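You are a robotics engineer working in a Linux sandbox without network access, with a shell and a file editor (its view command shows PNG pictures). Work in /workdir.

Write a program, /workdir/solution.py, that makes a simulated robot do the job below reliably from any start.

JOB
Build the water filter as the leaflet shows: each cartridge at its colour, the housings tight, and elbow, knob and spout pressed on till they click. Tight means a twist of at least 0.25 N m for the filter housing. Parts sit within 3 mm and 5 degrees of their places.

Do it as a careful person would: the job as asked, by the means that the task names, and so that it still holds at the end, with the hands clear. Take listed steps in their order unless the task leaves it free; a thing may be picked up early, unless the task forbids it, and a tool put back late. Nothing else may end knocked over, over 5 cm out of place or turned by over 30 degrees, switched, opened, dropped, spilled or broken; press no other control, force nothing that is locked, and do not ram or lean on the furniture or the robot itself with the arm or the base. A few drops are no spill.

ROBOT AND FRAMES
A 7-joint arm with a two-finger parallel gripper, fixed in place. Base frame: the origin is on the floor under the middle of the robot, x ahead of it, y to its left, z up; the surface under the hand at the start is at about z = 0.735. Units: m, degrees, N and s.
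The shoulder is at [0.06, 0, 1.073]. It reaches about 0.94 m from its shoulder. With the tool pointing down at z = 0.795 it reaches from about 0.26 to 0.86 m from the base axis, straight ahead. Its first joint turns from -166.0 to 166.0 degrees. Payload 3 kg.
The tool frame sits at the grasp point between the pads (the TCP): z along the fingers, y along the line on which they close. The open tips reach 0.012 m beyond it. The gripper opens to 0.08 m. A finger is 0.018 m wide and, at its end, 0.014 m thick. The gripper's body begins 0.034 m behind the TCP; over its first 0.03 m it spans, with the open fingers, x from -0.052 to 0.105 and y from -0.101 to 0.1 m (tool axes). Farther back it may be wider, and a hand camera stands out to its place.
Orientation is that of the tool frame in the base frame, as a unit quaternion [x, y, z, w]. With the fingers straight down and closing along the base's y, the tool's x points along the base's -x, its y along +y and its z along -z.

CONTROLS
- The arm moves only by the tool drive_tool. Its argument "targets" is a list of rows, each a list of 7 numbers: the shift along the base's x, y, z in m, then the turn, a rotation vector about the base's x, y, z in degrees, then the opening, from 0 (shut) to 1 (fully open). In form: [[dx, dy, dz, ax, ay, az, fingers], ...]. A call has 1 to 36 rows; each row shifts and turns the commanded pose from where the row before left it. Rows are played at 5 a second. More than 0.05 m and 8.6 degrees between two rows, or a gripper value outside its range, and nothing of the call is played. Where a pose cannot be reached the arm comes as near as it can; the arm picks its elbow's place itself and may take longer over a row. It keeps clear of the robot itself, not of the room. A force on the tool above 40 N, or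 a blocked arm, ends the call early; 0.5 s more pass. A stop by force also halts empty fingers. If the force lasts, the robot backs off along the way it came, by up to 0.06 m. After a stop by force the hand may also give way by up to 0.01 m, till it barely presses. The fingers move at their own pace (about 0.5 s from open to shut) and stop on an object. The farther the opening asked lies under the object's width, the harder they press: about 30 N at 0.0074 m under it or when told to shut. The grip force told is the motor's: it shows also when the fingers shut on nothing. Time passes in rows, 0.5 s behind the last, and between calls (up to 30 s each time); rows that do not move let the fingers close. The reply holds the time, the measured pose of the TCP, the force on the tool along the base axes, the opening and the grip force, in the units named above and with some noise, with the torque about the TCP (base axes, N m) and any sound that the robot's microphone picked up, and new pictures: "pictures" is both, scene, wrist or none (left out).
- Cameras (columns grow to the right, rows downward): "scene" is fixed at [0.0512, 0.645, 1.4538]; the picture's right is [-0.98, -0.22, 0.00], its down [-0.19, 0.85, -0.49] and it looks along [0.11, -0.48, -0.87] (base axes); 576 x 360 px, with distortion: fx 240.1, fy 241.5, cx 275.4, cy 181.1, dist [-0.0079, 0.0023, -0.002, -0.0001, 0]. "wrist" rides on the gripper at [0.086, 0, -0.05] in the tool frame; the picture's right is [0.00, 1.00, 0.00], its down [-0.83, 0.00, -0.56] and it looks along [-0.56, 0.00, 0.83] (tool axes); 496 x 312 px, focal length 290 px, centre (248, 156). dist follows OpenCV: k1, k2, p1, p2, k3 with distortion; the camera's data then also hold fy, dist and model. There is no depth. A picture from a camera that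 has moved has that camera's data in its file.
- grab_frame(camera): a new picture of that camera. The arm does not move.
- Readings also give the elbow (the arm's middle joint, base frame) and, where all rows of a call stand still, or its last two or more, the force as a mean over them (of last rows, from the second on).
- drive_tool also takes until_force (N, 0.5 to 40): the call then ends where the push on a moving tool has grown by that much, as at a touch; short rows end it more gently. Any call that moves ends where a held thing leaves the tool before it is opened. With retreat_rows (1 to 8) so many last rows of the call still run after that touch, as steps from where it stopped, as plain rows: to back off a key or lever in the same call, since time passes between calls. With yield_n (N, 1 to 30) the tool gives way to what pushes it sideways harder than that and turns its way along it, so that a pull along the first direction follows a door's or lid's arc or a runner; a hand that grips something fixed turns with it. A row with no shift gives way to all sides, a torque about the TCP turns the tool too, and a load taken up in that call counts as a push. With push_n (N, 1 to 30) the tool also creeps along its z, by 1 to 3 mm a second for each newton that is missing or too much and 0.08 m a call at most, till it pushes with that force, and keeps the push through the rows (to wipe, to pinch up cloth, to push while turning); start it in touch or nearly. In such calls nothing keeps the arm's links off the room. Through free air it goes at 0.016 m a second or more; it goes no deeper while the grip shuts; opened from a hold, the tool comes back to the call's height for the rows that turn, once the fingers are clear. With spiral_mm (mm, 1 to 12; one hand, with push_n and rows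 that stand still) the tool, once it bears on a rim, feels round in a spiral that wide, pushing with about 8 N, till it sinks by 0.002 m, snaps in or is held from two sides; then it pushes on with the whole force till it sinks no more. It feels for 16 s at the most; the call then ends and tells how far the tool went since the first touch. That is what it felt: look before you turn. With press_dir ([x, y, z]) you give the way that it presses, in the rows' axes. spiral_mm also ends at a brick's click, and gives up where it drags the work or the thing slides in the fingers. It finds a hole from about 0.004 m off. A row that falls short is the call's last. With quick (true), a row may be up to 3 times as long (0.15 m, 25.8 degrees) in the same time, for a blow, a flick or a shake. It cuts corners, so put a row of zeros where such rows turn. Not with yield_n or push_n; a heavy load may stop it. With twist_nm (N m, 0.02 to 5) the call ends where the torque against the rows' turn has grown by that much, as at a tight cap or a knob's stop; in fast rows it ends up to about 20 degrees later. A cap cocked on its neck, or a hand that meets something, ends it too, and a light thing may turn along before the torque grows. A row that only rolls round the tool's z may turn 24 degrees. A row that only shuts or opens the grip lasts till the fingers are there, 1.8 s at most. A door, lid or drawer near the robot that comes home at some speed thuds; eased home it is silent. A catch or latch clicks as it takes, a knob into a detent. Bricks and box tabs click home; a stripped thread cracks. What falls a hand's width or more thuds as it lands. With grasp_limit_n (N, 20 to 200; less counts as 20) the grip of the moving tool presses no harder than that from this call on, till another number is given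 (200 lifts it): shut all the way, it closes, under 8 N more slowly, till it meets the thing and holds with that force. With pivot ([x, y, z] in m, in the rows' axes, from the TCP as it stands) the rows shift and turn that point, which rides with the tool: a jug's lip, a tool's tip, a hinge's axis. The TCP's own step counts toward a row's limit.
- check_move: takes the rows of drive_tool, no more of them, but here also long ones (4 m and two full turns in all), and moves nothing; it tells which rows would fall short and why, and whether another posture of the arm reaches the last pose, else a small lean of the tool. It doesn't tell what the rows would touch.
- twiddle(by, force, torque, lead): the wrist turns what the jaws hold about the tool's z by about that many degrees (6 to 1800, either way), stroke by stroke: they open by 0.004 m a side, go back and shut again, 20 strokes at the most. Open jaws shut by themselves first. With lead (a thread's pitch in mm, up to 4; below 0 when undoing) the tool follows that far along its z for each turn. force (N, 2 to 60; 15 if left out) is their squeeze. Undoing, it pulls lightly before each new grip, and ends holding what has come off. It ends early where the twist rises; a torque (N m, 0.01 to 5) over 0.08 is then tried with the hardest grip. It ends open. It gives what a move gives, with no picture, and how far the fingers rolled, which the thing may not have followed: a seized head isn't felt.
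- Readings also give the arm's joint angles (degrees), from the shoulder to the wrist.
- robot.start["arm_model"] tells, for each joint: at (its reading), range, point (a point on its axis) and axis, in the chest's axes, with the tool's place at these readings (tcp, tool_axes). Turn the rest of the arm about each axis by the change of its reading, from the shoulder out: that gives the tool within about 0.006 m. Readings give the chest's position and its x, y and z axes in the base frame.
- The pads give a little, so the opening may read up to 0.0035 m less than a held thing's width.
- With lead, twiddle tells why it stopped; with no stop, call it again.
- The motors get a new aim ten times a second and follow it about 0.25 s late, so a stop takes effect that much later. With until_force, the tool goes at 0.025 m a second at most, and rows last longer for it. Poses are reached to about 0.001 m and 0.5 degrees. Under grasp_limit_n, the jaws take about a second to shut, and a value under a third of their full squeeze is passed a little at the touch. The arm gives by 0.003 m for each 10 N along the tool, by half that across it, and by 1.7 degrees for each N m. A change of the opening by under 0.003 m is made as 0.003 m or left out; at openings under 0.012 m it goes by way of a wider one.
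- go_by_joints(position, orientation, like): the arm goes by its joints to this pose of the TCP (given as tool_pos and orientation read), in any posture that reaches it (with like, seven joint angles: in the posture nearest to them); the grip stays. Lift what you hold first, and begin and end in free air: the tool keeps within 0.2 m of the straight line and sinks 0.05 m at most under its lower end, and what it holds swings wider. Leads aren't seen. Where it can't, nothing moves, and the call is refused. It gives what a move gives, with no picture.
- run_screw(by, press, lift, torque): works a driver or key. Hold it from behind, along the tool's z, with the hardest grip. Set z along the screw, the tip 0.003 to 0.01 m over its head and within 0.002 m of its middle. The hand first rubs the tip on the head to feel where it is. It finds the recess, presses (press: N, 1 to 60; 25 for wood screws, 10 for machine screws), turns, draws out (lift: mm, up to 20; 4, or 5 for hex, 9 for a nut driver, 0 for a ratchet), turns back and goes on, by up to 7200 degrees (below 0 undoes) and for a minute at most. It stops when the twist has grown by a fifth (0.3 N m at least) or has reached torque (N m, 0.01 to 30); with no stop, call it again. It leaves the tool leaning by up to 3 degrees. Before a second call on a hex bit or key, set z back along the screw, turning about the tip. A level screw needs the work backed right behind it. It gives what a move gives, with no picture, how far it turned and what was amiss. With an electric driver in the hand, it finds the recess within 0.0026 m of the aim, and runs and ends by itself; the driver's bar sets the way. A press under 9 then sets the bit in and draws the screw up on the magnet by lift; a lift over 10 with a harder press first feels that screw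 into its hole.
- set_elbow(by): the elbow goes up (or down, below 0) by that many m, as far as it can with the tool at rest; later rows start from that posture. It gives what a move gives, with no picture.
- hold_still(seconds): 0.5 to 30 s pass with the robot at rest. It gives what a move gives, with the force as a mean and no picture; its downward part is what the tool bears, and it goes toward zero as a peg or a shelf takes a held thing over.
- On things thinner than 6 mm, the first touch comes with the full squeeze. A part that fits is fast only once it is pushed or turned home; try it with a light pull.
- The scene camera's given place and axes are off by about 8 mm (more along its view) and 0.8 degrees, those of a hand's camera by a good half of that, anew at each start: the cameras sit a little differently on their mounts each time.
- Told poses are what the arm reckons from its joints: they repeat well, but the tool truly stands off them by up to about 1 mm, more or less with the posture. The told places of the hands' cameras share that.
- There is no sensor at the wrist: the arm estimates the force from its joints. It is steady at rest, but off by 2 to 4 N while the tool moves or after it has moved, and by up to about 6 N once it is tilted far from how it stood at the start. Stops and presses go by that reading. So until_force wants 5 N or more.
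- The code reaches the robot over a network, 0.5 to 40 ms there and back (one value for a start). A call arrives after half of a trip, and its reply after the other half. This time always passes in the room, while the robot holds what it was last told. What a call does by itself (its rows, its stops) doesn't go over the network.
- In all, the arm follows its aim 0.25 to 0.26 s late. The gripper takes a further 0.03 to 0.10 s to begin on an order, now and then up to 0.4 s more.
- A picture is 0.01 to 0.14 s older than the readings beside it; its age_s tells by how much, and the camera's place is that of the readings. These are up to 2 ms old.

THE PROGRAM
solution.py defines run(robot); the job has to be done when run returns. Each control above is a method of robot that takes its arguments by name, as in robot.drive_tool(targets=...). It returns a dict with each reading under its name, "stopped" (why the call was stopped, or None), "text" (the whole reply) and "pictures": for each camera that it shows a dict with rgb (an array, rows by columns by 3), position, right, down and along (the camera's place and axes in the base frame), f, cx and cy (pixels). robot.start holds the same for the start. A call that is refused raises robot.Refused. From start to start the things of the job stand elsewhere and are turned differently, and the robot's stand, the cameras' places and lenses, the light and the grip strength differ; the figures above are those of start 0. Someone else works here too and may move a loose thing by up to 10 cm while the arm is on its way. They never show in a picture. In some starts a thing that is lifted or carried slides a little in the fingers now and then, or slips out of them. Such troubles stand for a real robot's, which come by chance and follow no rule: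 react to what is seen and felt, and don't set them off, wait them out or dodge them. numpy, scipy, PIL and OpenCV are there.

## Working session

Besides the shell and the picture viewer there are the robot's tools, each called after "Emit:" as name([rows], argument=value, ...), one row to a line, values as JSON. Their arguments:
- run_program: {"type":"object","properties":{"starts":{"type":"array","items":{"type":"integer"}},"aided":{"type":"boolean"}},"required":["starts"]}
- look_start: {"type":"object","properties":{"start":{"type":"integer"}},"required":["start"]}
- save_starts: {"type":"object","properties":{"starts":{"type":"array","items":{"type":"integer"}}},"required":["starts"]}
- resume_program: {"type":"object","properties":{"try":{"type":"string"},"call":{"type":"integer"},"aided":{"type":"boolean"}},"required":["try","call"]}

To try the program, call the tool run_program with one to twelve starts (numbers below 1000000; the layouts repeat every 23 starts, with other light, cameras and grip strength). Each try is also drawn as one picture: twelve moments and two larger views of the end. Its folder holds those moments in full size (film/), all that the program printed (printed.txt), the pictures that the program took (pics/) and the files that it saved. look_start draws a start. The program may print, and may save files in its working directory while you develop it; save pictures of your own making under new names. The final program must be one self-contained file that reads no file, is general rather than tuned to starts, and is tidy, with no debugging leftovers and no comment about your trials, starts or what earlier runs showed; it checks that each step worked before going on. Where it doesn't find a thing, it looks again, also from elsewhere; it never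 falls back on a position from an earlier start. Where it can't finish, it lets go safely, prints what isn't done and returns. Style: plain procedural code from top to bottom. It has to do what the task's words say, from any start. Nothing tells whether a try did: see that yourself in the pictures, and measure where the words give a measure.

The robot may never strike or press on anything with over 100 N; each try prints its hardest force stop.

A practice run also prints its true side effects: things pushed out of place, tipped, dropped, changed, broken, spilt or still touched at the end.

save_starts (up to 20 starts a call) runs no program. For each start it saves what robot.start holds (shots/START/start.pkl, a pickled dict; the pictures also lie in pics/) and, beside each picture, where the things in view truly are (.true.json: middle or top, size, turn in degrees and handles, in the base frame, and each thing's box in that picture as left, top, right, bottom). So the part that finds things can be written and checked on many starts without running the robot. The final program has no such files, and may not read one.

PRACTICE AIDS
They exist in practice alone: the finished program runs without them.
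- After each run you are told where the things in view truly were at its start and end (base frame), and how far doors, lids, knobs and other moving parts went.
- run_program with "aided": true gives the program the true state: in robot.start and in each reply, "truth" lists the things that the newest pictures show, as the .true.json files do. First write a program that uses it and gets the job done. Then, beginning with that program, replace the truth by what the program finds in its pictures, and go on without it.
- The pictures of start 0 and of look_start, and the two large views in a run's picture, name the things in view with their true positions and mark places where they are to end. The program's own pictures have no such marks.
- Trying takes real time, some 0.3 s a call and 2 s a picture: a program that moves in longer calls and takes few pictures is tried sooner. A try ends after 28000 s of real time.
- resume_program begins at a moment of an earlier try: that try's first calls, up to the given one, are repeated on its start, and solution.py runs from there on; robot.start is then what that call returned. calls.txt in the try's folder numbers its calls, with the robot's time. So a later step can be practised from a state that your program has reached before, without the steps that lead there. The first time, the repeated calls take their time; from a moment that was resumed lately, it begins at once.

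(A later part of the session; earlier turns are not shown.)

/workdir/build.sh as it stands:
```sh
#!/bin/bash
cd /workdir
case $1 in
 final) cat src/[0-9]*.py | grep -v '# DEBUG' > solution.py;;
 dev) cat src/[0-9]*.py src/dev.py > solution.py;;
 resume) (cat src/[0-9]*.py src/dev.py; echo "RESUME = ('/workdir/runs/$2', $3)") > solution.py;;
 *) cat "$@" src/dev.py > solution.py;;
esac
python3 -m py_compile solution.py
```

```bash
cd /workdir && cat src/70_planning.py src/80_handling.py
```

```text
# ---------------------------------------------------------------------------- planning

KEYED = ('elbow', 'spout')
WALL = 7.5


def holds(places, yaws, tilts, width, backs=(0,), cost=0.0, steepest=-1, frame=np.eye(4)):
    """Ways to hold a part; those that lean no more than steepest will do for fitting it."""
    return [{'pose': shift(*place) @ frame @ turn(z=yaw) @ turn(y=tilt) @ DOWN @ shift(z=-back), 'width': width,
             'cost': cost + back / 10, 'final': abs(tilt) <= steepest}
            for place in places for yaw in yaws for tilt in tilts for back in backs]


def ways_to_hold(kind):
    near, far = range(-25, 26, 5), [tilt for tilt in range(-140, 141, 10) if abs(tilt) > 25]
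    if kind == 'seal':
        return (holds([(0, 24.5, 3)], (0, 180), range(-40, 41, 5), WALL, (6, 8, 10), steepest=40) +
                holds([(0, 0, 3)], [0], range(-80, 81, 5), 55, (2, 5, 8, 10), steepest=40))
    if kind in CARTRIDGES:
        return (holds([(0, 0, 79)], [0], [*near, *far], 33.4, (0, 4), steepest=40) +
                holds([(0, 0, 64), (0, 0, 49), (0, 0, 18)], [0], far, 33.4, (0, 4), cost=0.2) +
                holds([(0, 0, 88)], [0], [tilt for tilt in range(-145, 146, 5) if abs(tilt) > 35], 33.4, (4, 8), cost=3) +
                holds([(0, 0, 49)], [0], (-100, -90, -80, 80, 90, 100), 33.4, (7, 9), cost=4))
    if kind == 'housing':
        return (holds([(0, 0, 103)], [0], near, 52, steepest=25) +
                holds([(0, 0, 92), (0, 0, 33)], [0], far, 52, (0, 5), cost=0.6) +
                holds([(0, 0, 11)], [0], [tilt for tilt in far if abs(tilt) > 90], 57, (0, 5), cost=1) +
                holds([(0, 0, 75), (0, 0, 58)], [0], far, 52, (0, 5)))
    if kind == 'knob':
        return (holds([(0, 0, 14.5), (0, 0, 16.5)], [0], range(-40, 41, 5), 26.4, steepest=40) +
                holds([(0, 0, 10), (0, 0, 16)], [0], far, 26.4, (0, 4), cost=1))
    if kind == 'elbow':
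        yaws = [side + yaw for side in (0, 180) for yaw in range(-30, 31, 10)]
        tilts = [side * tilt for side in (-1, 1) for tilt in range(30, 127, 6)]
        lengthwise = [hold for skew in (-13, -7, 0, 7, 13) for hold in holds(
            [carry(turn(z=skew), (-5.5, 0, 23.6))], (skew - 90, skew + 90), tilts, 37.5, [6], cost=0.5 + abs(skew) / 50)]
        return (holds([(0, 0, 24.5)], yaws, range(-55, 56, 5), 26, steepest=55) + lengthwise +
                holds([(0, 0, 15.5)], (0, 180), range(0, 360, 15), 31, [5], cost=0.5, frame=turn(x=90)))
    arc = [(0, -35 + 35 * np.cos(a), 130 + 35 * np.sin(a)) for a in np.radians((70, 90))]
    return (holds(arc, (-90, 90), range(-35, 36, 5), 10, steepest=35) +
            holds([(0, 0, 65), (0, 0, 100)], range(0, 360, 20), (-90, -70, -50, 50, 70, 90), 10, (0, 6), cost=4, steepest=90))


def grips_for(kind):
    """The ways to hold a part in which the hand doesn't foul it; one for fitting also has to show its foot."""
    grips, shape = [], SHAPES[kind]
    for grip in ways_to_hold(kind):
        pads = np.stack(grid((-9, -4, 0, 4, 9), np.array([-1, 1]) * (grip['width'] / 2 + 2), range(-20, 13, 4)), 1)
        palm, fingers = [gaps(carry(grip['pose'], points), shape).min() for points in (BODY_POINTS, pads)]
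        camera = grip['pose'] @ CAMERA_MOUNT
        foot = (shape[0]['half'][0] + 1) * unit(camera[:3, 3] * [1, 1, 0])
        shown = angle_between(foot - camera[:3, 3], camera[:3, 2]) < 25.5 and not hidden(camera[:3, 3], foot[None], shape, 0)[0]
        if palm > 4.5 and (fingers > 0.1 or grip['width'] == WALL):
            grips.append(dict(grip, final=grip['final'] and (shown or kind in (*KEYED, 'seal')),
                              cost=grip['cost'] + 2 * (kind == 'spout' and not shown)))
    return {key: np.array([grip[key] for grip in grips]) for key in grips[0]}


def raised(tools, distance):
    """Tool poses drawn back as nearly upward as the part between the fingers allows."""
    closing = tools[..., :3, 1]
    return shift(*(distance * unit(UP - closing[..., 2:] * closing)).T) @ tools


def on_stand(job, part):
    """Whether a part is the spout and sits on the peg of its stand."""
    return part['kind'] == 'spout' and part['pose'][2, 2] > 0.9


def in_the_way(job, part):
    """What the hand has to miss when it grips a part; lying parts count as thinner, since they roll aside."""
    rolling = [thing for thing in things_but(job, part) if thing['kind'] in LENGTHS and abs(thing['pose'][2, 2]) < 0.3]
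    thinner = [dict(solid, half=(solid['half'][0] - 2.5, solid['half'][1])) for solid in solids_of(rolling)]
    return obstacles(job, part, *rolling) + thinner


def efforts(tools, widths, solids, lift):
    """How awkward it is to grip or let go at each tool pose and to rise from it; infinite where it can't be done."""
    shape, widths = tools.shape[:-2], np.broadcast_to(widths, tools.shape[:-2]).ravel()
    tools = tools.reshape(-1, 4, 4)
    tilt, slope = angle_between(tools[:, :3, 2], -UP), np.abs(tools[:, 2, 1])
    load = np.maximum(strain(tools), strain(shift(z=lift) @ tools))
    costs = np.full(len(tools), np.inf)
    for width in np.unique(widths):
        chosen = np.flatnonzero((widths == width) & (load < 0.95) & (tilt < 95) & (slope < 0.5))
        tips = np.vstack([finger_points(width + 7), finger_points(width)])
        if len(chosen):
            fingers = clearance(tools[chosen], solids, tips)
            chosen, fingers = chosen[fingers > 0.7], fingers[fingers > 0.7]
        if len(chosen):
            body = np.min([clearance(raised(tools[chosen], d), solids, BODY_POINTS) for d in (0, 40)], 0)
            costs[chosen] = np.where(body > 3.5, 1.5 * ramp(body, 14, 3) + ramp(fingers, 5, 0), np.inf)
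    costs += 2 * load ** 2 + (tilt / 60) ** 2 + 4 * slope + np.abs(posture(tools)['roll']) / 400
    return costs.reshape(shape)


def alike_poses(kind, pose):
    """All the poses in which a part would look the same."""
    if kind in KEYED:
        return pose[None]
    if abs(pose[2, 2]) < 0.998:
        pose = pose @ turn(z=heading(pose[2, :3]))
    poses = pose @ SPINS
    return np.vstack([poses, poses @ shift(z=LENGTHS[kind]) @ turn(x=180)]) if kind in (*CARTRIDGES, 'seal') else poses


def free_spots(job, part):
    """Level, open places on the board or the table before it, the handiest first."""
    spots = carry(first_of(job, 'board')['pose'], np.stack(grid(np.arange(-400, 401, 40), np.arange(-290, 100, 30), [0]), 1))
    around = spots[:, None] + 65 * SPINS[::4, :3, 0]
    heights = ground_height(job, around.reshape(-1, 3)).reshape(len(spots), -1)
    spots[:, 2], around[..., 2] = heights[:, 0], heights
    masks = [view['free'] for view in job['survey']]
    wood = belief(job, job['survey'], masks, 'pine', around).min(1)
    room = gaps(spots, solids_of(things_but(job, part, first_of(job, 'board'))))
    usable = (np.ptp(heights, axis=1) < 1) & (room > 70) & ((heights[:, 0] > TABLE) | (wood > 0.35))
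    ways = [np.linalg.norm(spots - place, axis=1) for place in (middle_of(part), middle_of(job['base']))]
    costs = np.abs(np.hypot(*(spots - SHOULDER)[:, :2].T) - 520) - 2 * np.minimum(room, 170) + 0.25 * sum(ways)
    chosen = []
    for spot in spots[usable][np.argsort(costs[usable])]:
        if all(np.linalg.norm(spot - other) > 130 for other in chosen):
            chosen.append(spot)
    return chosen[:3]


def stops_for(job, part):
    """Lots of poses in which a part can be put down, the best lot first; alike poses share a row."""
    kind, lots = part['kind'], []
    if kind == 'spout':
        return [(first_of(job, 'stand')['pose'] @ shift(z=13) @ SPINS)[:, None]]
    for spot in free_spots(job, part):
        ways = [shift(*spot) @ way for way in resting_ways(kind)[:1 if kind == 'seal' else 3]]
        if kind == 'elbow':
            on_rim = [ways[0][::2] @ shift(z=3.6) @ turn(x=lean) for lean in (-16, 16)]
            lots += [poses[:, None] for poses in (ways[0], np.vstack(on_rim), np.vstack(ways[1:])[::2])]
        else:
            lots += [(ways[0] @ SPINS)[None]] + [way[::2, None] @ turn(z=[0, 180]) for way in ways[1:]]
    return lots


def plan_move(job, part, seat, lift):
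    """The best way to bring a part to its seat, or else to a stop from which it can be taken further; or None.

    A free seal would be squashed by a grip across it, so it is first taken by its wall and hung round its post.
    """
    kind, solids = part['kind'], in_the_way(job, part)
    grips, poses, seats = grips_for(kind), alike_poses(kind, part['pose']), alike_poses(kind, seat)[:len(SPINS)]
    tools, widths, final = poses[:, None] @ grips['pose'], grips['width'], grips['final']
    picking = efforts(tools, widths, solids, 40) + grips['cost']
    hung = kind == 'seal' and np.linalg.norm((middle_of(part) - seat[:3, 3])[:2]) < 21
    if kind == 'seal':
        final = final & ((widths == WALL) != hung)
        seats = seats if hung else seats @ shift(0, 10, 11)
    for miss in part['misses']:
        picking += 2 * (separation(tools.reshape(-1, 4, 4), miss) < 12).reshape(picking.shape)
    if not np.isfinite(picking).any():
        return None
    placing = np.full((len(seats), len(final)), np.inf)
    placing[:, final] = efforts(seats[:, None] @ grips['pose'][final], widths[final], solids, lift)
    ahead, goals, direct, tables = placing.min(0), seats[placing.argmin(0)], final & (widths != WALL), []
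    for stops in [] if hung else stops_for(job, part):
        if (picking + ahead).min() < 6 + 5 * len(tables):
            break
        tables.append((stops, efforts(stops[:, :, None] @ grips['pose'], widths, solids, 40)))
        for stops, table in tables * 3:
            onward = (table + grips['cost'] + ahead).min((1, 2), keepdims=True)
            through = (table + onward + 2).reshape(-1, len(final))
            better = through.min(0) < ahead
            ahead[better], direct[better] = through.min(0)[better], False
            goals[better] = stops.reshape(-1, 4, 4)[through.argmin(0)[better]]
    spin, index = np.unravel_index(np.argmin(picking + ahead), picking.shape)
    plan = {'cost': picking[spin, index] + ahead[index], 'part': part, 'pose': poses[spin], 'tool': tools[spin, index],
            'width': widths[index], 'goal': goals[index], 'direct': direct[index]}
    return plan if np.isfinite(plan['cost']) else None


def plan_push(job, part):
    """Two tool poses between which the shut fingers can push a hemmed-in part towards more room; or None."""
    body = np.vstack([skin(piece, 0) for piece in solids_of([part])])
    low, top = heights_of(part)
    beside = solids_of(things_but(job, part, first_of(job, 'board')))
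    yaws, tilts = grid((0, 90, 180, 270), (-40, -20, 0, 20, 40))
    starts, ends, costs = [], [], []
    for spin in SPINS[::2]:
        way = spin[:3, 0]
        for level, length in zip(*grid((low - 1, (low + top) / 2, top - 10), (40, 80))):
            rooms = gaps(body + np.linspace(0, length, 6)[:, None, None] * way, beside).min(1)
            touched = body[body[:, 2] > level]
            middle = touched.mean(0)
            reaches = np.linalg.norm(middle + np.outer((0, length), way) - SHOULDER, axis=1)
            if rooms.min() > min(rooms[0], 0) - 1 and reaches[1] < max(reaches[0] - 10, 850):
                tips = middle + way * (((touched - middle) @ way).min() - 20) + UP * (level - middle[2])
                tools = shift(*tips) @ spin @ turn(z=yaws) @ turn(y=tilts) @ DOWN @ shift(z=-12)
                starts += list(tools)
                ends += list(shift(*way * (length + 10)) @ tools)
                costs += [length / 40 - min(rooms[-1], 45) / 8] * len(tools)
    if not costs:
        return None
    starts, ends = np.array(starts), np.array(ends)
    middles = shift(*((ends - starts)[:, :3, 3] / 2).T) @ starts
    costs = costs + efforts(np.array([starts, middles, ends]), 0, obstacles(job, part), 40).max(0)
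    for miss in part['misses']:
        costs += 3 * (separation(starts, miss) < 40)
    best = np.argmin(costs)
    return (starts[best], ends[best]) if np.isfinite(costs[best]) else None


# ---------------------------------------------------------------------------- handling parts

TOUCH = 7.0
PEEK = 10.0


def opening_for(job, part, tool, width):
    """The widest opening around a part that the things next to it leave room for."""
    solids, plays = in_the_way(job, part), (22, 16, 11, 7)
    rooms = [clearance(tool[None], solids, finger_points(width + play))[0] for play in plays]
    return width + next(play for play, room in zip(plays, rooms) if room >= min(rooms[-1] - 0.5, 7))


def standoff(job, part, tool):
    """How far the tool has to be raised for the fingers to pass well over a part."""
    return max(heights_of(part)[1] - carry(tool, finger_points(job['opening']))[:, 2].min(), 0) + 18


def still_there(job, part):
    """Checks in a new picture, if the part is in view, that it hasn't been moved since it was last found."""
    view, others, seen = take_picture(job), dict(job, things=things_but(job, part)), dict(part)
    if len(visible_outline(part, obstacles(job, part), view, camera_of(job, view))[0]) < 20:
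        print('   still_there: not in view')  # DEBUG
        return True
    edges = fit(others, [view], [seen], [0.7, 0.7, 0.01, 0.01, 0.01, 0.01], (7, 5, 3, 2))[0]
    print('   still_there', round(edges, 2), round(rate(others, [view], seen), 2), middle_of(seen) - middle_of(part))  # DEBUG
    plain = edges > (0.4 if part['kind'] == 'spout' else 0.55) and rate(others, [view], seen) > 0.08
    confirmed = any(np.linalg.norm(middle_of(part) - place) < 4 for place in part['doubts'])
    part['doubts'] = [middle_of(part)]
    return confirmed or plain and np.linalg.norm(middle_of(seen) - middle_of(part)) < 3.5


def let_go(job):
    """Opens the fingers and draws the hand up from the part."""
    part, dropped = job['held'], lost_hold(job)
    job['held'] = None
    if dropped:
        print('!! dropped', part['kind'], SPY.n)  # DEBUG
        place = middle_of(part)
        part['pose'] = shift(*place[:2], ground_height(job, place[None])[0])
    set_opening(job, opening_for(job, part, job['aim'], job['width']))
    move_straight(job, raised(job['aim'], standoff(job, part, job['aim'])), pace=12)


def threaded(job):
    """Whether the hand grips across a seal that has stayed round, as it does round a post."""
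    return job['held']['kind'] == 'seal' and job['reply']['gripper_width'] > 0.045


def pick_up(job, plan):
    """Grips a part as planned and lifts it; tells whether it is then held."""
    part, tool, width = plan['part'], plan['tool'], plan['width']
    set_opening(job, opening_for(job, part, tool, width))
    above = raised(tool, standoff(job, part, tool))
    if travel(job, above) and not still_there(job, part):
        return False
    part['misses'].append(tool)
    if separation(tool_pose(job), above) > 5:
        print('!! pick_up: not reached', part['kind'], SPY.n)  # DEBUG
        return False
    move_straight(job, tool, pace=4, until_force=TOUCH)
    short = carry(inverse(tool_pose(job)), tool[:3, 3])
    if np.linalg.norm(short) > 3.2:
        print('!! pick_up: touched early', part['kind'], SPY.n, short, job['reply']['contact_force'])  # DEBUG
        move_straight(job, above, pace=12)
        return False
    set_opening(job, width + 1)
    reached = shut(job)
    print('   gripped', round(reached, 1), job['reply']['gripper_force'])  # DEBUG
    job.update(held=part, grip=shift(short[0], 0, short[2]) @ inverse(tool) @ plan['pose'], width=width)
    lift = (plan['pose'][:3, 2] if on_stand(job, part) else UP) * (8 if threaded(job) else 32)
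    fits = max(width - 5, width / 2) < reached < width + 4 or part['kind'] == 'seal' and width > WALL and 21 < reached < 29
    if not fits or move_straight(job, shift(*lift) @ job['aim'], 8, until_force=9):
        print('!! pick_up: bad grip', part['kind'], SPY.n, reached, job['reply']['stopped'])  # DEBUG
        move_straight(job, tool, pace=4, until_force=TOUCH)
        let_go(job)
        return False
    part.update(misses=[], fast=False)
    return not lost_hold(job)


def push_free(job, part):
    """Pushes a part that can't be gripped where it is to a place with more room; tells whether there is such a push."""
    push = plan_push(job, part)
    if push is None:
        return False
    start, end = push
    print('!! push', part['kind'], SPY.n, start[:3, 3], end[:3, 3])  # DEBUG
    part['misses'].append(start)
    set_opening(job, 0)
    if travel(job, raised(start, standoff(job, part, start))):
        if not move_straight(job, start, pace=4, until_force=TOUCH):
            move_straight(job, end, pace=4, until_force=TOUCH)
            part['pose'] = shift(*(job['aim'] - start)[:3, 3]) @ part['pose']
        rise(job, 60)
    set_opening(job, 80)
    return True


def measure_grip(job, views):
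    """Takes from pictures how the held part really sits between the fingers; it may have slid or swung."""
    part, tool = job['held'], views[-1]['tool']
    views, supple = [dict(view, tool=tool) for view in views], part['kind'] == 'seal'
    part['pose'] = before = tool @ job['grip']
    edges = edge_merit(job, views, part)

    def merit(poses):
        colours = likeness(job, views, [view['free'] for view in views], part, poses, 2)
        sunk = np.maximum(before[2, 3] - poses[:, 2, 3], 0)
        change = np.minimum((0.004 if supple else 0.012) * separation(shift(z=sunk) @ poses, before), 0.25)
        return edges(poses) + 0.5 * colours - 0.003 * sunk - change
    sink, swing = grid(np.arange(0, 25, 1.5), np.arange(-60, 61, 3))
    poses = shift(z=-sink) @ tool @ turn(y=swing) @ job['grip']
    slid = dict(part, pose=poses[np.argmax(merit(poses))])
    polish(slid, merit, [2.5, 0.2, 2.5, 2 * supple, 5 if supple else 2, 0], tool, 300)
    gain = np.diff(merit(np.array([before, slid['pose']])))[0]
    leeway = [1.5, 0.3, 1.5, 2, 4, 0.1] if supple else [0.4, 0.15, 0.6, 0.2, 0.4, 0.2]
    found = [fit(job, views, [option], leeway, (2.5, 2, 1.5), [tool])[0] for option in (part, slid)]
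    if gain > (0.3 if part['kind'] in ('knob', 'elbow') else 0.06) and found[1] > found[0]:
        part['pose'] = slid['pose']
    print('   measure_grip', np.round(found, 2), 'gain', round(gain, 2), *step_between(inverse(tool) @ before, inverse(tool) @ part['pose']), _held_err(job, views))  # DEBUG
    job['grip'] = inverse(tool) @ part['pose']


def tool_for(job, pose, height=0.0):
    """The tool pose that holds the part at a height over a pose."""
    return shift(z=height) @ pose @ inverse(job['grip'])


def lower(job, goal, height, force=TOUCH, pace=2.0):
    """Lowers the held part towards a height over a pose till it touches; tells the height that it got to."""
    move_straight(job, tool_for(job, goal, height), pace=pace, until_force=force)
    print('   lower', round(job['held']['pose'][2, 3] - goal[2, 3], 1), job['held']['pose'][:2, 3] - goal[:2, 3], job['reply']['contact_force'], (job['reply']['stopped'] or '')[:150])  # DEBUG
    return job['held']['pose'][2, 3] - goal[2, 3]


def sink_and_look(job, goal, height):
    """Lowers the held part to a height over a pose; gives two pictures of it, before different backgrounds."""
    views = []
    for level in (height + PEEK, height):
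        if job['held']['pose'][2, 3] - goal[2, 3] > level + 2:
            lower(job, goal, level, pace=5)
        views.append(take_picture(job))
    return views


def reachable(job, tool):
    """Whether the hand, as it grips now, can take up a pose."""
    points = np.vstack([BODY_POINTS, finger_points(job['width'])])
    return strain(tool) < 1.1 and clearance(tool[None], obstacles(job), points)[0] > -1
```

```bash
cd /workdir && cat src/85_fitting.py src/90_run.py src/dev.py
```

```text
# ---------------------------------------------------------------------------- fitting parts to the base

SEAT_HEIGHTS = {'seal': SLAB, 'housing': 40.0, 'elbow': SLAB, 'knob': SLAB, 'spout': SLAB, **dict.fromkeys(CARTRIDGES, BOSS_TOP)}
# Heights of a part's foot over its seat: where it is checked on the way down, where it has entered, where it is let go.
WAYS_DOWN = {'seal': ((23,), 13.5, 12), 'housing': ((124, 22), 16, 7.5), 'elbow': ((23,), 9.5, 0),
             'knob': ((20,), 7, 0), 'spout': ((28,), 13, 0), **dict.fromkeys(CARTRIDGES, ((34,), 11, 0))}
SNAPPING = ('elbow', 'knob', 'spout')
FEELERS = [(0, 0), (1.4, 0), (-1.4, 0), (0, 1.4), (0, -1.4), (2.8, 0), (-2.8, 0), (1.5, 1.8), (-1.5, -1.8), (1.5, -1.8),
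           (-1.5, 1.8), (4.2, 0), (-4.2, 0)]
THREAD_PITCH, THREAD_ANGLE, TIGHT = 3.0, 1080.0, 0.4


def base_seen(job, views):
    """The base's pose as pictures show it; None if they don't show it about where it was thought to be."""
    seen, others = dict(job['base']), dict(job, things=things_but(job, job['base']))
    edges = fit(others, views, [seen], [1, 1, 0.2, 0.01, 0.01, 0.3], (5, 3, 2, 1.5))[0]
    print('   base_seen', round(edges, 2), *step_between(job['base']['pose'], seen['pose']))  # DEBUG
    return seen['pose'] if edges > 0.35 and separation(seen['pose'], job['base']['pose']) < 4 else None


def base_in_place(job, views):
    """Checks, past the held part, that the base hasn't been moved; finds it again if it has."""
    if base_seen(job, [past_held(job, view) for view in views]) is None:
        print('!! base not seen', job['held']['kind'], SPY.n)  # DEBUG
        locate(job, job['base'])
        return False
    return True


def centre_on_stub(job, view, goal):
    """A pose on the base, shifted to where a close picture shows the stub that it is meant for."""
    pieces = [dict(piece, edges='sides foot top') for piece in SHAPES['base'][1:]
              if np.linalg.norm((job['base']['pose'] @ piece['pose'] - goal)[:2, 3]) < 10]
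    stub = dict(job['base'], shape=pieces[:1])
    edges = fit(dict(job, things=[]), [view], [stub], [1, 1, 0.01, 0.01, 0.01, 0.01], (5, 3, 2, 1.5))[0]
    print('   stub', round(edges, 2), step_between(job['base']['pose'], stub['pose'])[0])  # DEBUG
    return stub['pose'] @ inverse(job['base']['pose']) @ goal if edges > 0.45 else goal


def line_up(job, seat, wary):
    """Brings the held part to just over its seat, checking the grip and the base; gives the pose to aim at, or None."""
    part, kind = job['held'], job['held']['kind']
    heights, _, release = WAYS_DOWN[kind]
    goals = alike_poses(kind, job['base']['pose'] @ seat)[:len(SPINS)]
    costs = efforts(tool_for(job, goals, release), job['width'], obstacles(job), heights[0] - release)
    goal = goals[np.argmin(costs + threaded(job) * separation(goals, part['pose']) / 60)]
    if threaded(job):
        move_straight(job, tool_for(job, goal, heights[0]), pace=3)
    elif not reachable(job, tool_for(job, goal, release)) or not travel(job, tool_for(job, goal, heights[0] + PEEK)):
        print('!! line_up: not got there', kind, SPY.n)  # DEBUG
        return None
    for height in heights:
        views = sink_and_look(job, goal, height)
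        if lost_hold(job):
            return None
        measure_grip(job, views)
        if wary and height == heights[0] and not base_in_place(job, views):
            return None
        if kind in SNAPPING:
            goal = centre_on_stub(job, past_held(job, views[-1]), goal)
        if not reachable(job, tool_for(job, goal, release)):
            print('!! line_up: not reachable after measuring', kind, SPY.n)  # DEBUG
            return None
        if part['pose'][2, 3] - goal[2, 3] < height - 4:
            rise(job, height - (part['pose'] - goal)[2, 3])
        move_straight(job, tool_for(job, goal, height), pace=5)
    return goal


def over_rim(job, goal):
    """Lowers a seal a little way over its boss, and looks that it has stayed level, as it does if it clears the rim."""
    stopped_at = lower(job, goal, 13.5)
    measure_grip(job, [take_picture(job)])
    return stopped_at < 15.5 and angle_between(job['held']['pose'][:3, 2], goal[:3, 2]) < 4


def feel_in(job, goal):
    """Lowers the held part onto its stub, feeling around if it lands on the rim; gives the pose that took it, or None."""
    part, kind = job['held'], job['held']['kind']
    heights, entered, release = WAYS_DOWN[kind]
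    across, stubby = turn(z=heading(job['aim'][:3, 1]) - 90), kind in ('knob', 'elbow')
    for number, offset in enumerate(FEELERS[::5 if stubby else 1]):
        trial = shift(*carry(across, (*offset, 0))) @ goal
        if number:
            rise(job, max(heights[-1] - 2 - (part['pose'] - goal)[2, 3], 4))
            move_straight(job, tool_for(job, trial, heights[-1] - 2))
        if kind != 'seal' or over_rim(job, trial):
            if lower(job, trial, release - 25) >= entered and stubby and not lost_hold(job):
                pause(job, 3, push_n=9, spiral_mm=4, press_dir=[0, 0, -1])
                job['aim'], trial = tool_pose(job), shift(*(part['pose'] - trial)[:2, 3]) @ trial
                print('!! spiral', kind, SPY.n, (part['pose'] - goal)[:3, 3])  # DEBUG
            if (part['pose'] - goal)[2, 3] < entered and not lost_hold(job):
                return trial
        if lost_hold(job):
            break
    return None


def put_down(job, goal):
    """Sets the held part down at a free place and lets go of it; tells whether that worked."""
    kind = job['held']['kind']
    height = {'seal': 20, 'spout': 30}.get(kind, 35)
    if not travel(job, tool_for(job, goal, height + PEEK)):
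        return False
    views = sink_and_look(job, goal, height)
    if (kind != 'seal' or job['width'] == WALL) and not lost_hold(job):
        measure_grip(job, views)
    if lost_hold(job) or goal[2, 3] > BOARD + SLAB and not base_in_place(job, views):
        return False
    if not reachable(job, tool_for(job, goal)) or move_straight(job, tool_for(job, goal, height), pace=10):
        return False
    if kind == 'spout':
        landed = feel_in(job, goal) is not None
    else:
        if lower(job, goal, 8, pace=5) < 10:
            lower(job, goal, -30)
        landed = bool(job['reply']['stopped']) and not lost_hold(job)
    if landed:
        let_go(job)
    return landed


def put_aside(job):
    """Frees the hand: sets the held part down at a free place, or else right below where it is."""
    part = job['held']
    for stops in [] if threaded(job) else stops_for(job, part):
        goals = stops.reshape(-1, 4, 4)
        costs = efforts(goals @ inverse(job['grip']), job['width'], obstacles(job), 35)
        if lost_hold(job) or np.isfinite(costs.min()) and put_down(job, goals[np.argmin(costs)]):
            break
    if job['held'] and not lost_hold(job):
        move_straight(job, shift(z=TABLE - heights_of(part)[0] - 5) @ job['aim'], pace=3, until_force=TOUCH)
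    if job['held']:
        let_go(job)


def press_home(job, goal):
    """Presses the held part down till it clicks."""
    for force in (22, 30, 36):
        if 'snap' not in job['sounds'] and not lost_hold(job):
            lower(job, goal, -16, force, pace=1.0)
    job['held']['fast'] = 'snap' in job['sounds']
    return job['held']['fast']


def insert(job, seat):
    """Puts the held part on its seat, and presses it on if it has to click; tells whether that worked."""
    for attempt in range(3):
        job['sounds'] = ''
        goal = line_up(job, seat, attempt == 0)
        goal = goal if goal is None else feel_in(job, goal)
        if goal is not None and (job['held']['kind'] not in SNAPPING or press_home(job, goal)):
            return True
        print('!! insert failed', job['held']['kind'], SPY.n)  # DEBUG
        if lost_hold(job) or rise(job, 4 if threaded(job) else 25, until_force=15):
            break
    return False


def plan_stroke(job, housing, axis):
    """The grip and the angles, from first to last, of the longest stroke with which a housing can be turned."""
    angles, tilts = np.arange(0, -720, -5), np.arange(-24, 25, 4)
    grips = shift(z=103) @ turn(y=tilts) @ DOWN
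    costs = efforts((axis @ turn(z=angles[:72]))[:, None] @ grips, 56, obstacles(job, housing), 10)
    strokes = []
    for grip, tilt, column in zip(grips, tilts, np.tile(costs, (2, 1)).T):
        for first in range(72):
            count = min(np.argmax(np.r_[column[first:], np.inf] > 2.6), 29)
            rolls = posture(axis @ turn(z=angles[first:first + max(count, 1)]) @ grip)['roll']
            if count > 4 and np.abs(np.diff(rolls)).max() < 30:
                strokes.append((5 * count - 2 * abs(tilt) - 20 * column[first:first + count].mean(), grip,
                                angles[first], angles[first + count - 1]))
    return max(strokes, key=lambda stroke: stroke[0])[1:] if strokes else None


def screw(job, angle, pace):
    """Turns the hand clockwise down the thread till the twist rises; tells how far it turned."""
    before, count = job['aim'], int(np.ceil(angle / pace))
    drive(job, [(-UP * angle / count * THREAD_PITCH / 360, -UP * angle / count)] * count, twist_nm=TIGHT)
    return -step_between(before, job['aim'])[1][2]


def screw_tight(job, housing, seat):
    """Screws a housing down stroke by stroke, till two grips in a row meet the twist; tells whether it got tight."""
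    axis = job['base']['pose'] @ seat
    stroke = plan_stroke(job, housing, axis)
    if stroke is None:
        return False
    grip, first, last = stroke
    print('   stroke', first, last, grip[:3, 2])  # DEBUG
    start, turned, stops = axis @ turn(z=first) @ grip, 0.0, 0
    set_opening(job, 64)
    if not travel(job, shift(z=55) @ start):
        return False
    blocked = move_straight(job, shift(z=THREAD_ANGLE * THREAD_PITCH / 360) @ start, pace=5, until_force=TOUCH)
    while not blocked and stops < 2 and turned < THREAD_ANGLE + 720 and abs(shut(job) - 52) < 4:
        quick = 0 if stops else np.clip(THREAD_ANGLE - 25 - turned, 0, first - last)
        done = screw(job, quick, 7) if quick else 0
        if not (quick and job['reply']['stopped']) and quick < first - last:
            done += screw(job, first - last - quick, 1.5 if turned < THREAD_ANGLE + 60 else 2.5)
        turned += done
        met = 'torque' in (job['reply']['stopped'] or '')
        stops = met * (1 + stops * (done < 15))
        print('   turned', round(turned), job['reply']['torque'], job['reply']['contact_force'], (job['reply']['stopped'] or '')[:60])  # DEBUG
        set_opening(job, 64)
        trust_readings(job, 0.2)
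        if stops < 2:
            blocked = move_straight(job, shift(z=max(THREAD_ANGLE - turned, 0) * THREAD_PITCH / 360) @ start)
    set_opening(job, 64)
    rise(job, 50)
    housing['fast'] = stops == 2
    return housing['fast']


def sits_on(part, place, highest=3.0):
    """Whether a part stands at a place, square and turned the right way, and no higher over it than highest."""
    pose = min(alike_poses(part['kind'], part['pose']), key=lambda pose: np.abs(pose - place).sum())
    x, y, z = carry(inverse(place), pose[:3, 3])
    askew = [angle_between(pose[:3, axis], place[:3, axis]) for axis in ((0, 2) if part['kind'] in KEYED else (2,))]
    return np.hypot(x, y) < 2.8 and -6 < z < highest and max(askew) < 4.5


def inspect(job, part, seat):
    """Looks whether a part sits well on its seat, and leaves it with the pose in which it is seen."""
    kind, base = part['kind'], job['base']
    part['pose'] = base['pose'] @ seat
    views = observe(job, part, 300 if LENGTHS[kind] > 50 else 220, 2, carry(part['pose'], UP * min(LENGTHS[kind] / 2, 60)))
    seen = base_seen(job, views)
    seen = base['pose'] if seen is None else seen
    base['pose'] = shift(*0.4 * (seen - base['pose'])[:2, 3]) @ base['pose']
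    place, starts = seen @ seat, list(shift(z=[0, 6, 12]))
    if kind == 'seal':
        starts += list(shift(z=11) @ SPINS[::6] @ turn(y=20))
    options, others = [dict(part, pose=place @ start) for start in starts], dict(job, things=things_but(job, part))
    scores = np.array([fit(others, views, [option], [0.7, 0.7, 3, 1.5, 1.5, 4], (6, 4, 3, 2, 1.5), [place])[0] for option in options])
    best = np.argmax(scores - 0.04 * (np.arange(len(scores)) > 0))
    part['pose'] = options[best]['pose']
    print('   inspect', scores, round(rate(job, views, part), 2), *step_between(place, part['pose']))  # DEBUG
    return scores[best] > 0.5 and rate(job, views, part) > (0.25 if kind == 'seal' else 0.03) and sits_on(part, place)


def join_base(job, part, seat):
    """From now on a fitted part counts as a piece of the base."""
    firm = part['kind'] in ('housing', 'knob', 'elbow')
    pieces = [dict(piece, pose=seat @ piece['pose'], edges=piece['edges'] * firm) for piece in part['shape']]
    job['base']['shape'] = job['base']['shape'] + pieces
    job['things'] = things_but(job, part)


# ---------------------------------------------------------------------------- the job

STEPS = ([('seal', x, 0) for x in BOSSES], [(kind, x, 0) for kind, x in zip(CARTRIDGES, BOSSES)],
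         [('housing', x, 0) for x in BOSSES], [('elbow', -157, 0)], [('knob', 157, -27)], [('spout', 157, 24)])


def seat_of(task):
    kind, x, y = task
    return shift(x, y, SEAT_HEIGHTS[kind])


def plan_task(job, task, part):
    heights, _, release = WAYS_DOWN[task[0]]
    return plan_move(job, part, job['base']['pose'] @ seat_of(task) @ shift(z=release), heights[0] - release)


def task_for(job, tasks, part):
    """The first of the tasks for a part's kind, unless the part already stands over the seat of another."""
    place = carry(inverse(job['base']['pose']), middle_of(part))[:2]
    return min((task for task in tasks if task[0] == part['kind']), key=lambda task: np.hypot(*(place - task[1:])) > 19)


def easiest(job, tasks):
    """Of the loose parts for some tasks, the one that is easiest to fit now."""
    def trouble(part):
        task = task_for(job, tasks, part)
        plan, way = plan_task(job, task, part), carry(job['base']['pose'], (*task[1:], 0)) - middle_of(part)
        return (plan['cost'] if plan else 100) + np.linalg.norm(way) / 100 + 50 * part['failures']
    return min((thing for thing in job['things'] if any(thing['kind'] == task[0] for task in tasks)), key=trouble)


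def bring(job, plan, seat):
    """Carries out a plan, which leaves the hand empty; tells whether it went as planned."""
    done = pick_up(job, plan) and (insert(job, seat) if plan['direct'] else put_down(job, plan['goal']))
    if job['held']:
        (let_go if done else put_aside)(job)
    return done


def install(job, tasks, part):
    """Finds a part, takes it to a seat by way of any stops that it needs, and checks it there; gives the task done."""
    kind, smooth = part['kind'], True
    for _ in range(8):
        if not smooth:
            locate(job, job['base'])
        if not locate(job, part):
            break
        task = task_for(job, tasks, part)
        seat = seat_of(task)
        if sits_on(part, job['base']['pose'] @ seat) and (part['fast'] or kind not in (*SNAPPING, 'housing')):
            return task
        if kind != 'housing' or not sits_on(part, job['base']['pose'] @ seat, 12):
            plan = plan_task(job, task, part)
            show_plan(job, task, part, plan)  # DEBUG
            if plan is None and not push_free(job, part):
                break
            smooth = plan is not None and bring(job, plan, seat)
            if not smooth or not plan['direct']:
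                continue
        firm = kind != 'housing' or screw_tight(job, part, seat)
        smooth = inspect(job, part, seat) and firm
        if smooth:
            return task
        print('!! not well', kind, SPY.n, firm)  # DEBUG
    return None


def build(job):
    """Does the steps in their order, and strikes each task off when it is done."""
    if not survey(job):
        return
    for tasks in job['steps']:
        failures = 0
        while tasks and failures < 4:
            part = easiest(job, tasks)
            task = install(job, tasks, part)
            if task:
                join_base(job, part, seat_of(task))
                tasks.remove(task)
            else:
                part['failures'] += 1
                failures += 1
        if tasks:
            return


def run(robot):
    job = {'robot': robot, 'reply': robot.start, 'opening': 80.0, 'held': None, 'sounds': '', 'mount': CAMERA_MOUNT,
           'things': [], 'steps': [list(step) for step in STEPS]}
    job['aim'] = home = tool_pose(job)
    try:
        build(job)
    except robot.Refused as refusal:
        print('The robot refused a move:', refusal)
        if job['held']:
            put_aside(job)
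    set_opening(job, 80)
    if not travel(job, home):
        rise(job, 120, until_force=15)
    left = [task[0] for tasks in job['steps'] for task in tasks]
    print('Not done: ' + ', '.join(left) if left else 'The water filter is built.')
# ---- development hook
import pickle as _pickle, traceback as _tb, time as _time
_run = run
np.set_printoptions(precision=2, suppress=True, linewidth=200)
class _Spy:
    def __init__(s, robot):
        s._r = robot; s.start = robot.start; s.Refused = robot.Refused; s.log = []; s.n = 0; s.truth = {}; s.last = robot.start; s.trace = open('trace.txt', 'w', buffering=1)
    def __getattr__(s, name):
        def call(**kw):
            r = getattr(s._r, name)(**kw); s.n += 1
            if 'tool_pos' in r: s.last = r
            if 'tool_pos' in r:
                rows = np.array(kw.get('targets', np.zeros((0, 7)))); tot = rows.sum(0)
                s.trace.write(f"{s.n} {len(rows)}r d{np.round(tot[:3]*1000,1)} a{np.round(tot[3:6],1)} o{rows[-1,6]*80 if len(rows) else 0:.0f} { {k:v for k,v in kw.items() if k!='targets'} or ''} -> p{np.round(np.array(r['tool_pos'])*1000,1)} q{np.round(r['joint angles']).astype(int)} f{r['contact_force']} w{r['gripper_width']*1000:.1f} g{r['gripper_force']} {(r['stopped'] or '')[:70]} {r.get('heard') or ''}\n")
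            if r.get('stopped') and 'until_force' not in kw and 'twist_nm' not in kw: print(f'   [call {s.n} {name} stopped: {r["stopped"][:200]}]', s.last['tool_pos'], s.last['joint angles'])
            if r.get('heard'): print(f'   [call {s.n} heard {r["heard"]}]')
            if r.get('pictures'):
                s.log.append(dict(call=s.n, t=s.last['t'], tool_pos=s.last['tool_pos'], orientation=s.last['orientation'], joints=s.last['joint angles'], width=s.last['gripper_width'], pictures=r['pictures'], truth=r.get('truth', [])))
            return r
        return call
def run(robot):
    global SPY
    SPY = _Spy(robot); t0 = _time.process_time()
    import contextlib
    with open('out.txt', 'w') as f, contextlib.redirect_stdout(f):
        try: _run(SPY) if not globals().get('RESUME') else _resume(SPY)
        except Exception: print('CRASH', _tb.format_exc())
    text = open('out.txt').read(); marks = [' '.join(l[3:].split())[:48] for l in text.splitlines() if l.startswith('!!')]
    print(len(marks), '; '.join(marks[:12]), text[text.index('CRASH'):][-700:] if 'CRASH' in text else text.splitlines()[-1])
    print('cpu', round(_time.process_time() - t0), 'calls', SPY.n, 'pictures', len(SPY.log), 't', SPY.last['t'])
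    _pickle.dump(SPY.log, open('log.pkl', 'wb'))
_KIND={'filter base':'base','housing seal':'seal','sediment cartridge':'sediment','carbon cartridge':'carbon','mineral cartridge':'mineral','filter housing':'housing','spout':'spout','tap knob':'knob','inlet elbow':'elbow','seal rest':'rest','walnut pastry board':'board','spout stand':'stand'}
_MID={'base':(0,0,36),'seal':(0,0,3),'sediment':(0,0,49),'carbon':(0,0,49),'mineral':(0,0,49),'housing':(0,0,61),'spout':(0,-31,85.5),'knob':(0,0,9.5),'elbow':(-5.5,0,16)}
def _err(th):
    T=[t for l in SPY.log[-3:] for t in l['truth'] if _KIND.get(t['name'])==th['kind']]
    if not T: return ''
    c=carry(th['pose'],_MID[th['kind']]); t=min(T[::-1],key=lambda t:np.linalg.norm(np.array(t['centre'])*1000-c))
    return f"err {c-np.array(t['centre'])*1000} yaw {wrap(heading(th['pose'][:3,0])-t['yaw']):.1f}"
def show_plan(job, task, part, plan):
    s=f"[{SPY.n} p{len(SPY.log)}] {task} at {middle_of(part).round()} {_err(part)} "
    if plan:
        g=inverse(plan['pose'])@plan['tool']
        s+=f"cost {plan['cost']:.1f} tilt {np.degrees(np.arctan2(g[2,0],-g[2,2])):.0f} h {g[2,3]:.0f} yaw {heading(g[:3,1])-90:.0f} "+('direct' if plan['direct'] else f"stop {plan['goal'][:3,3].round()} up {plan['goal'][2,2]:.2f}")
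    print(s if plan else s+'NO PLAN')
    _pickle.dump({k:v for k,v in job.items() if k not in ('robot','reply','survey')},open(f'job{SPY.n}.pkl','wb'))
_HELD = []
def _held_err(job, views):
    part, tool = job['held'], views[-1]['tool']
    T = [t for t in SPY.log[-1]['truth'] if _KIND.get(t['name']) == part['kind'] and np.linalg.norm(np.array(t['centre']) * 1000 - tool[:3, 3]) < 110]
    _HELD.append(dict(kind=part['kind'], grip=job['grip'], n=len(views), pic=len(SPY.log) - 1, call=SPY.n)); _pickle.dump(_HELD, open('held.pkl', 'wb'))
    if not T: return ''
    c = carry(part['pose'], _MID[part['kind']]); t = min(T, key=lambda t: np.linalg.norm(np.array(t['centre']) * 1000 - c))
    return f"ERR {(c - np.array(t['centre']) * 1000).round(1)} tilt {angle_between(part['pose'][:3, 2], UP):.0f}/{t['tilt']}"
def _resume(robot):
    global survey
    folder, call = RESUME; SPY.n = call
    state = _pickle.load(open(f'{folder}/job{call}.pkl', 'rb'))
    views = [read_picture(dict(l, gripper_width=l['width'])) for l in _pickle.load(open(state.get('source', folder) + '/log.pkl', 'rb'))[:12]]
    def survey(job):
        job.update(state, survey=views, source=state.get('source', folder)); return True
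    _run(robot)
```

```bash
cd /workdir && cp -r src src_bak6 && ./build.sh dev && cat off.py | head -60 && cat rj.py
```

```text
import glob,pickle,os,types,numpy as np,cv2,time
np.set_printoptions(precision=2,suppress=True,linewidth=200)
S=types.ModuleType('S'); src=''.join(open(f).read() for f in sorted(glob.glob('/workdir/src/[0-9]*.py')))
open('/workdir/v/cat.py','w').write(src); exec(compile(src,'/workdir/v/cat.py','exec'),S.__dict__)
SURV=sorted(glob.glob('/workdir/runs/01[56]_*'),key=lambda r:int(r.split('start')[1]))
def load(run):
    L=pickle.load(open(run+'/log.pkl','rb'))
    V=[]
    for l in L:
        v=S.read_picture(dict(l,gripper_width=l['width'])); v['log']=l; V.append(v)
    return V
def truths(V):
    T={}
    for v in V:
        for t in v['log']['truth']: T[(t['name'],tuple(t['centre']) if 'housing' in t['name'] else 0)]=t
    return list(T.values())
def job_of(run,V):
    f=run+'/mount.npy'; job={}
    if os.path.exists(f): job['mount']=np.load(f)
    else: S.calibrate(job,V[:12])
    return job

KIND={'filter base':'base','housing seal':'seal','sediment cartridge':'sediment','carbon cartridge':'carbon','mineral cartridge':'mineral','filter housing':'housing','spout':'spout','tap knob':'knob','inlet elbow':'elbow','seal rest':'rest','walnut pastry board':'board','spout stand':'stand'}
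MID={'base':(0,0,36),'seal':(0,0,3),'sediment':(0,0,49),'carbon':(0,0,49),'mineral':(0,0,49),'housing':(0,0,61),'spout':(0,-31,85.5),'knob':(0,0,9.5),'elbow':(-5.5,0,16),'rest':(0,0,6),'board':(0,0,-6),'stand':(0,0,15)}
def true_thing(t):
    k=KIND[t['name']]; R=S.turn(z=t['yaw'])@(S.turn(y=t['tilt']) if k!='spout' else S.turn(x=t['tilt']))
    return S.new_thing(k,S.shift(*np.array(t['centre'])*1000)@R@S.shift(*-np.array(MID[k])))
def true_things(V): return [true_thing(t) for t in truths(V) if t['name'] in KIND]
def centre(th): return S.carry(th['pose'],MID[th['kind']])
def overlay(job,v,things,zoom=2,crop=None):
    im=cv2.resize((v['rgb'][:,:,::-1]*255).astype(np.uint8),None,fx=zoom,fy=zoom,interpolation=cv2.INTER_CUBIC); cam=S.camera_of(job,v)
    for th in things:
        P,_=S.visible_outline(th,S.solids_of([o for o in job['things'] if o is not th and o['kind']!='board']),v,cam)
        for q in (S.project(v,cam,P)+.5)*zoom-.5: cv2.circle(im,tuple(np.round(q*8).astype(int)),7,(0,255,0),-1,cv2.LINE_AA,3)
    if crop:
        c=S.project(v,cam,centre(things[0]))*zoom; im=cv2.getRectSubPix(im,(crop,crop),tuple(c))
    return cv2.rotate(im,cv2.ROTATE_180)
from mont import mont
from off import *
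def runjob(run,call=None):
    run='/workdir/runs/'+run; V=load(run)
    fs=sorted(glob.glob(run+'/job*.pkl'),key=lambda f:int(f.split('job')[-1][:-4]))
    def at(c):
        f=[f for f in fs if int(f.split('job')[-1][:-4])<=c][-1]; job=pickle.load(open(f,'rb'))
        for t in job['things']:
            old=t['shape']; t.setdefault('doubts',[]); t['shape']=S.SHAPES[t['kind']]+[dict({'rounding':0},**p) for p in old[len(S.SHAPES[t['kind']]):]]
        job['survey']=V[:12]; return job
    return V,at
def crop(im,c,w,h): return cv2.getRectSubPix(im,(w,h),tuple(map(float,c)))
def draw(job,v,things,zoom=3):
    im=cv2.resize((v['rgb'][:,:,::-1]*255).astype(np.uint8),None,fx=zoom,fy=zoom,interpolation=cv2.INTER_CUBIC); cam=S.camera_of(job,v)
    for th,col in zip(things,[(0,255,0),(0,0,255),(255,0,255)]*3):
        P,_=S.visible_outline(th,S.solids_of([o for o in things if o is not th]),v,cam)
        for q in (S.project(v,cam,P)+.5)*zoom-.5: cv2.circle(im,tuple(np.round(q*8).astype(int)),10,col,-1,cv2.LINE_AA,3)
    return im
```

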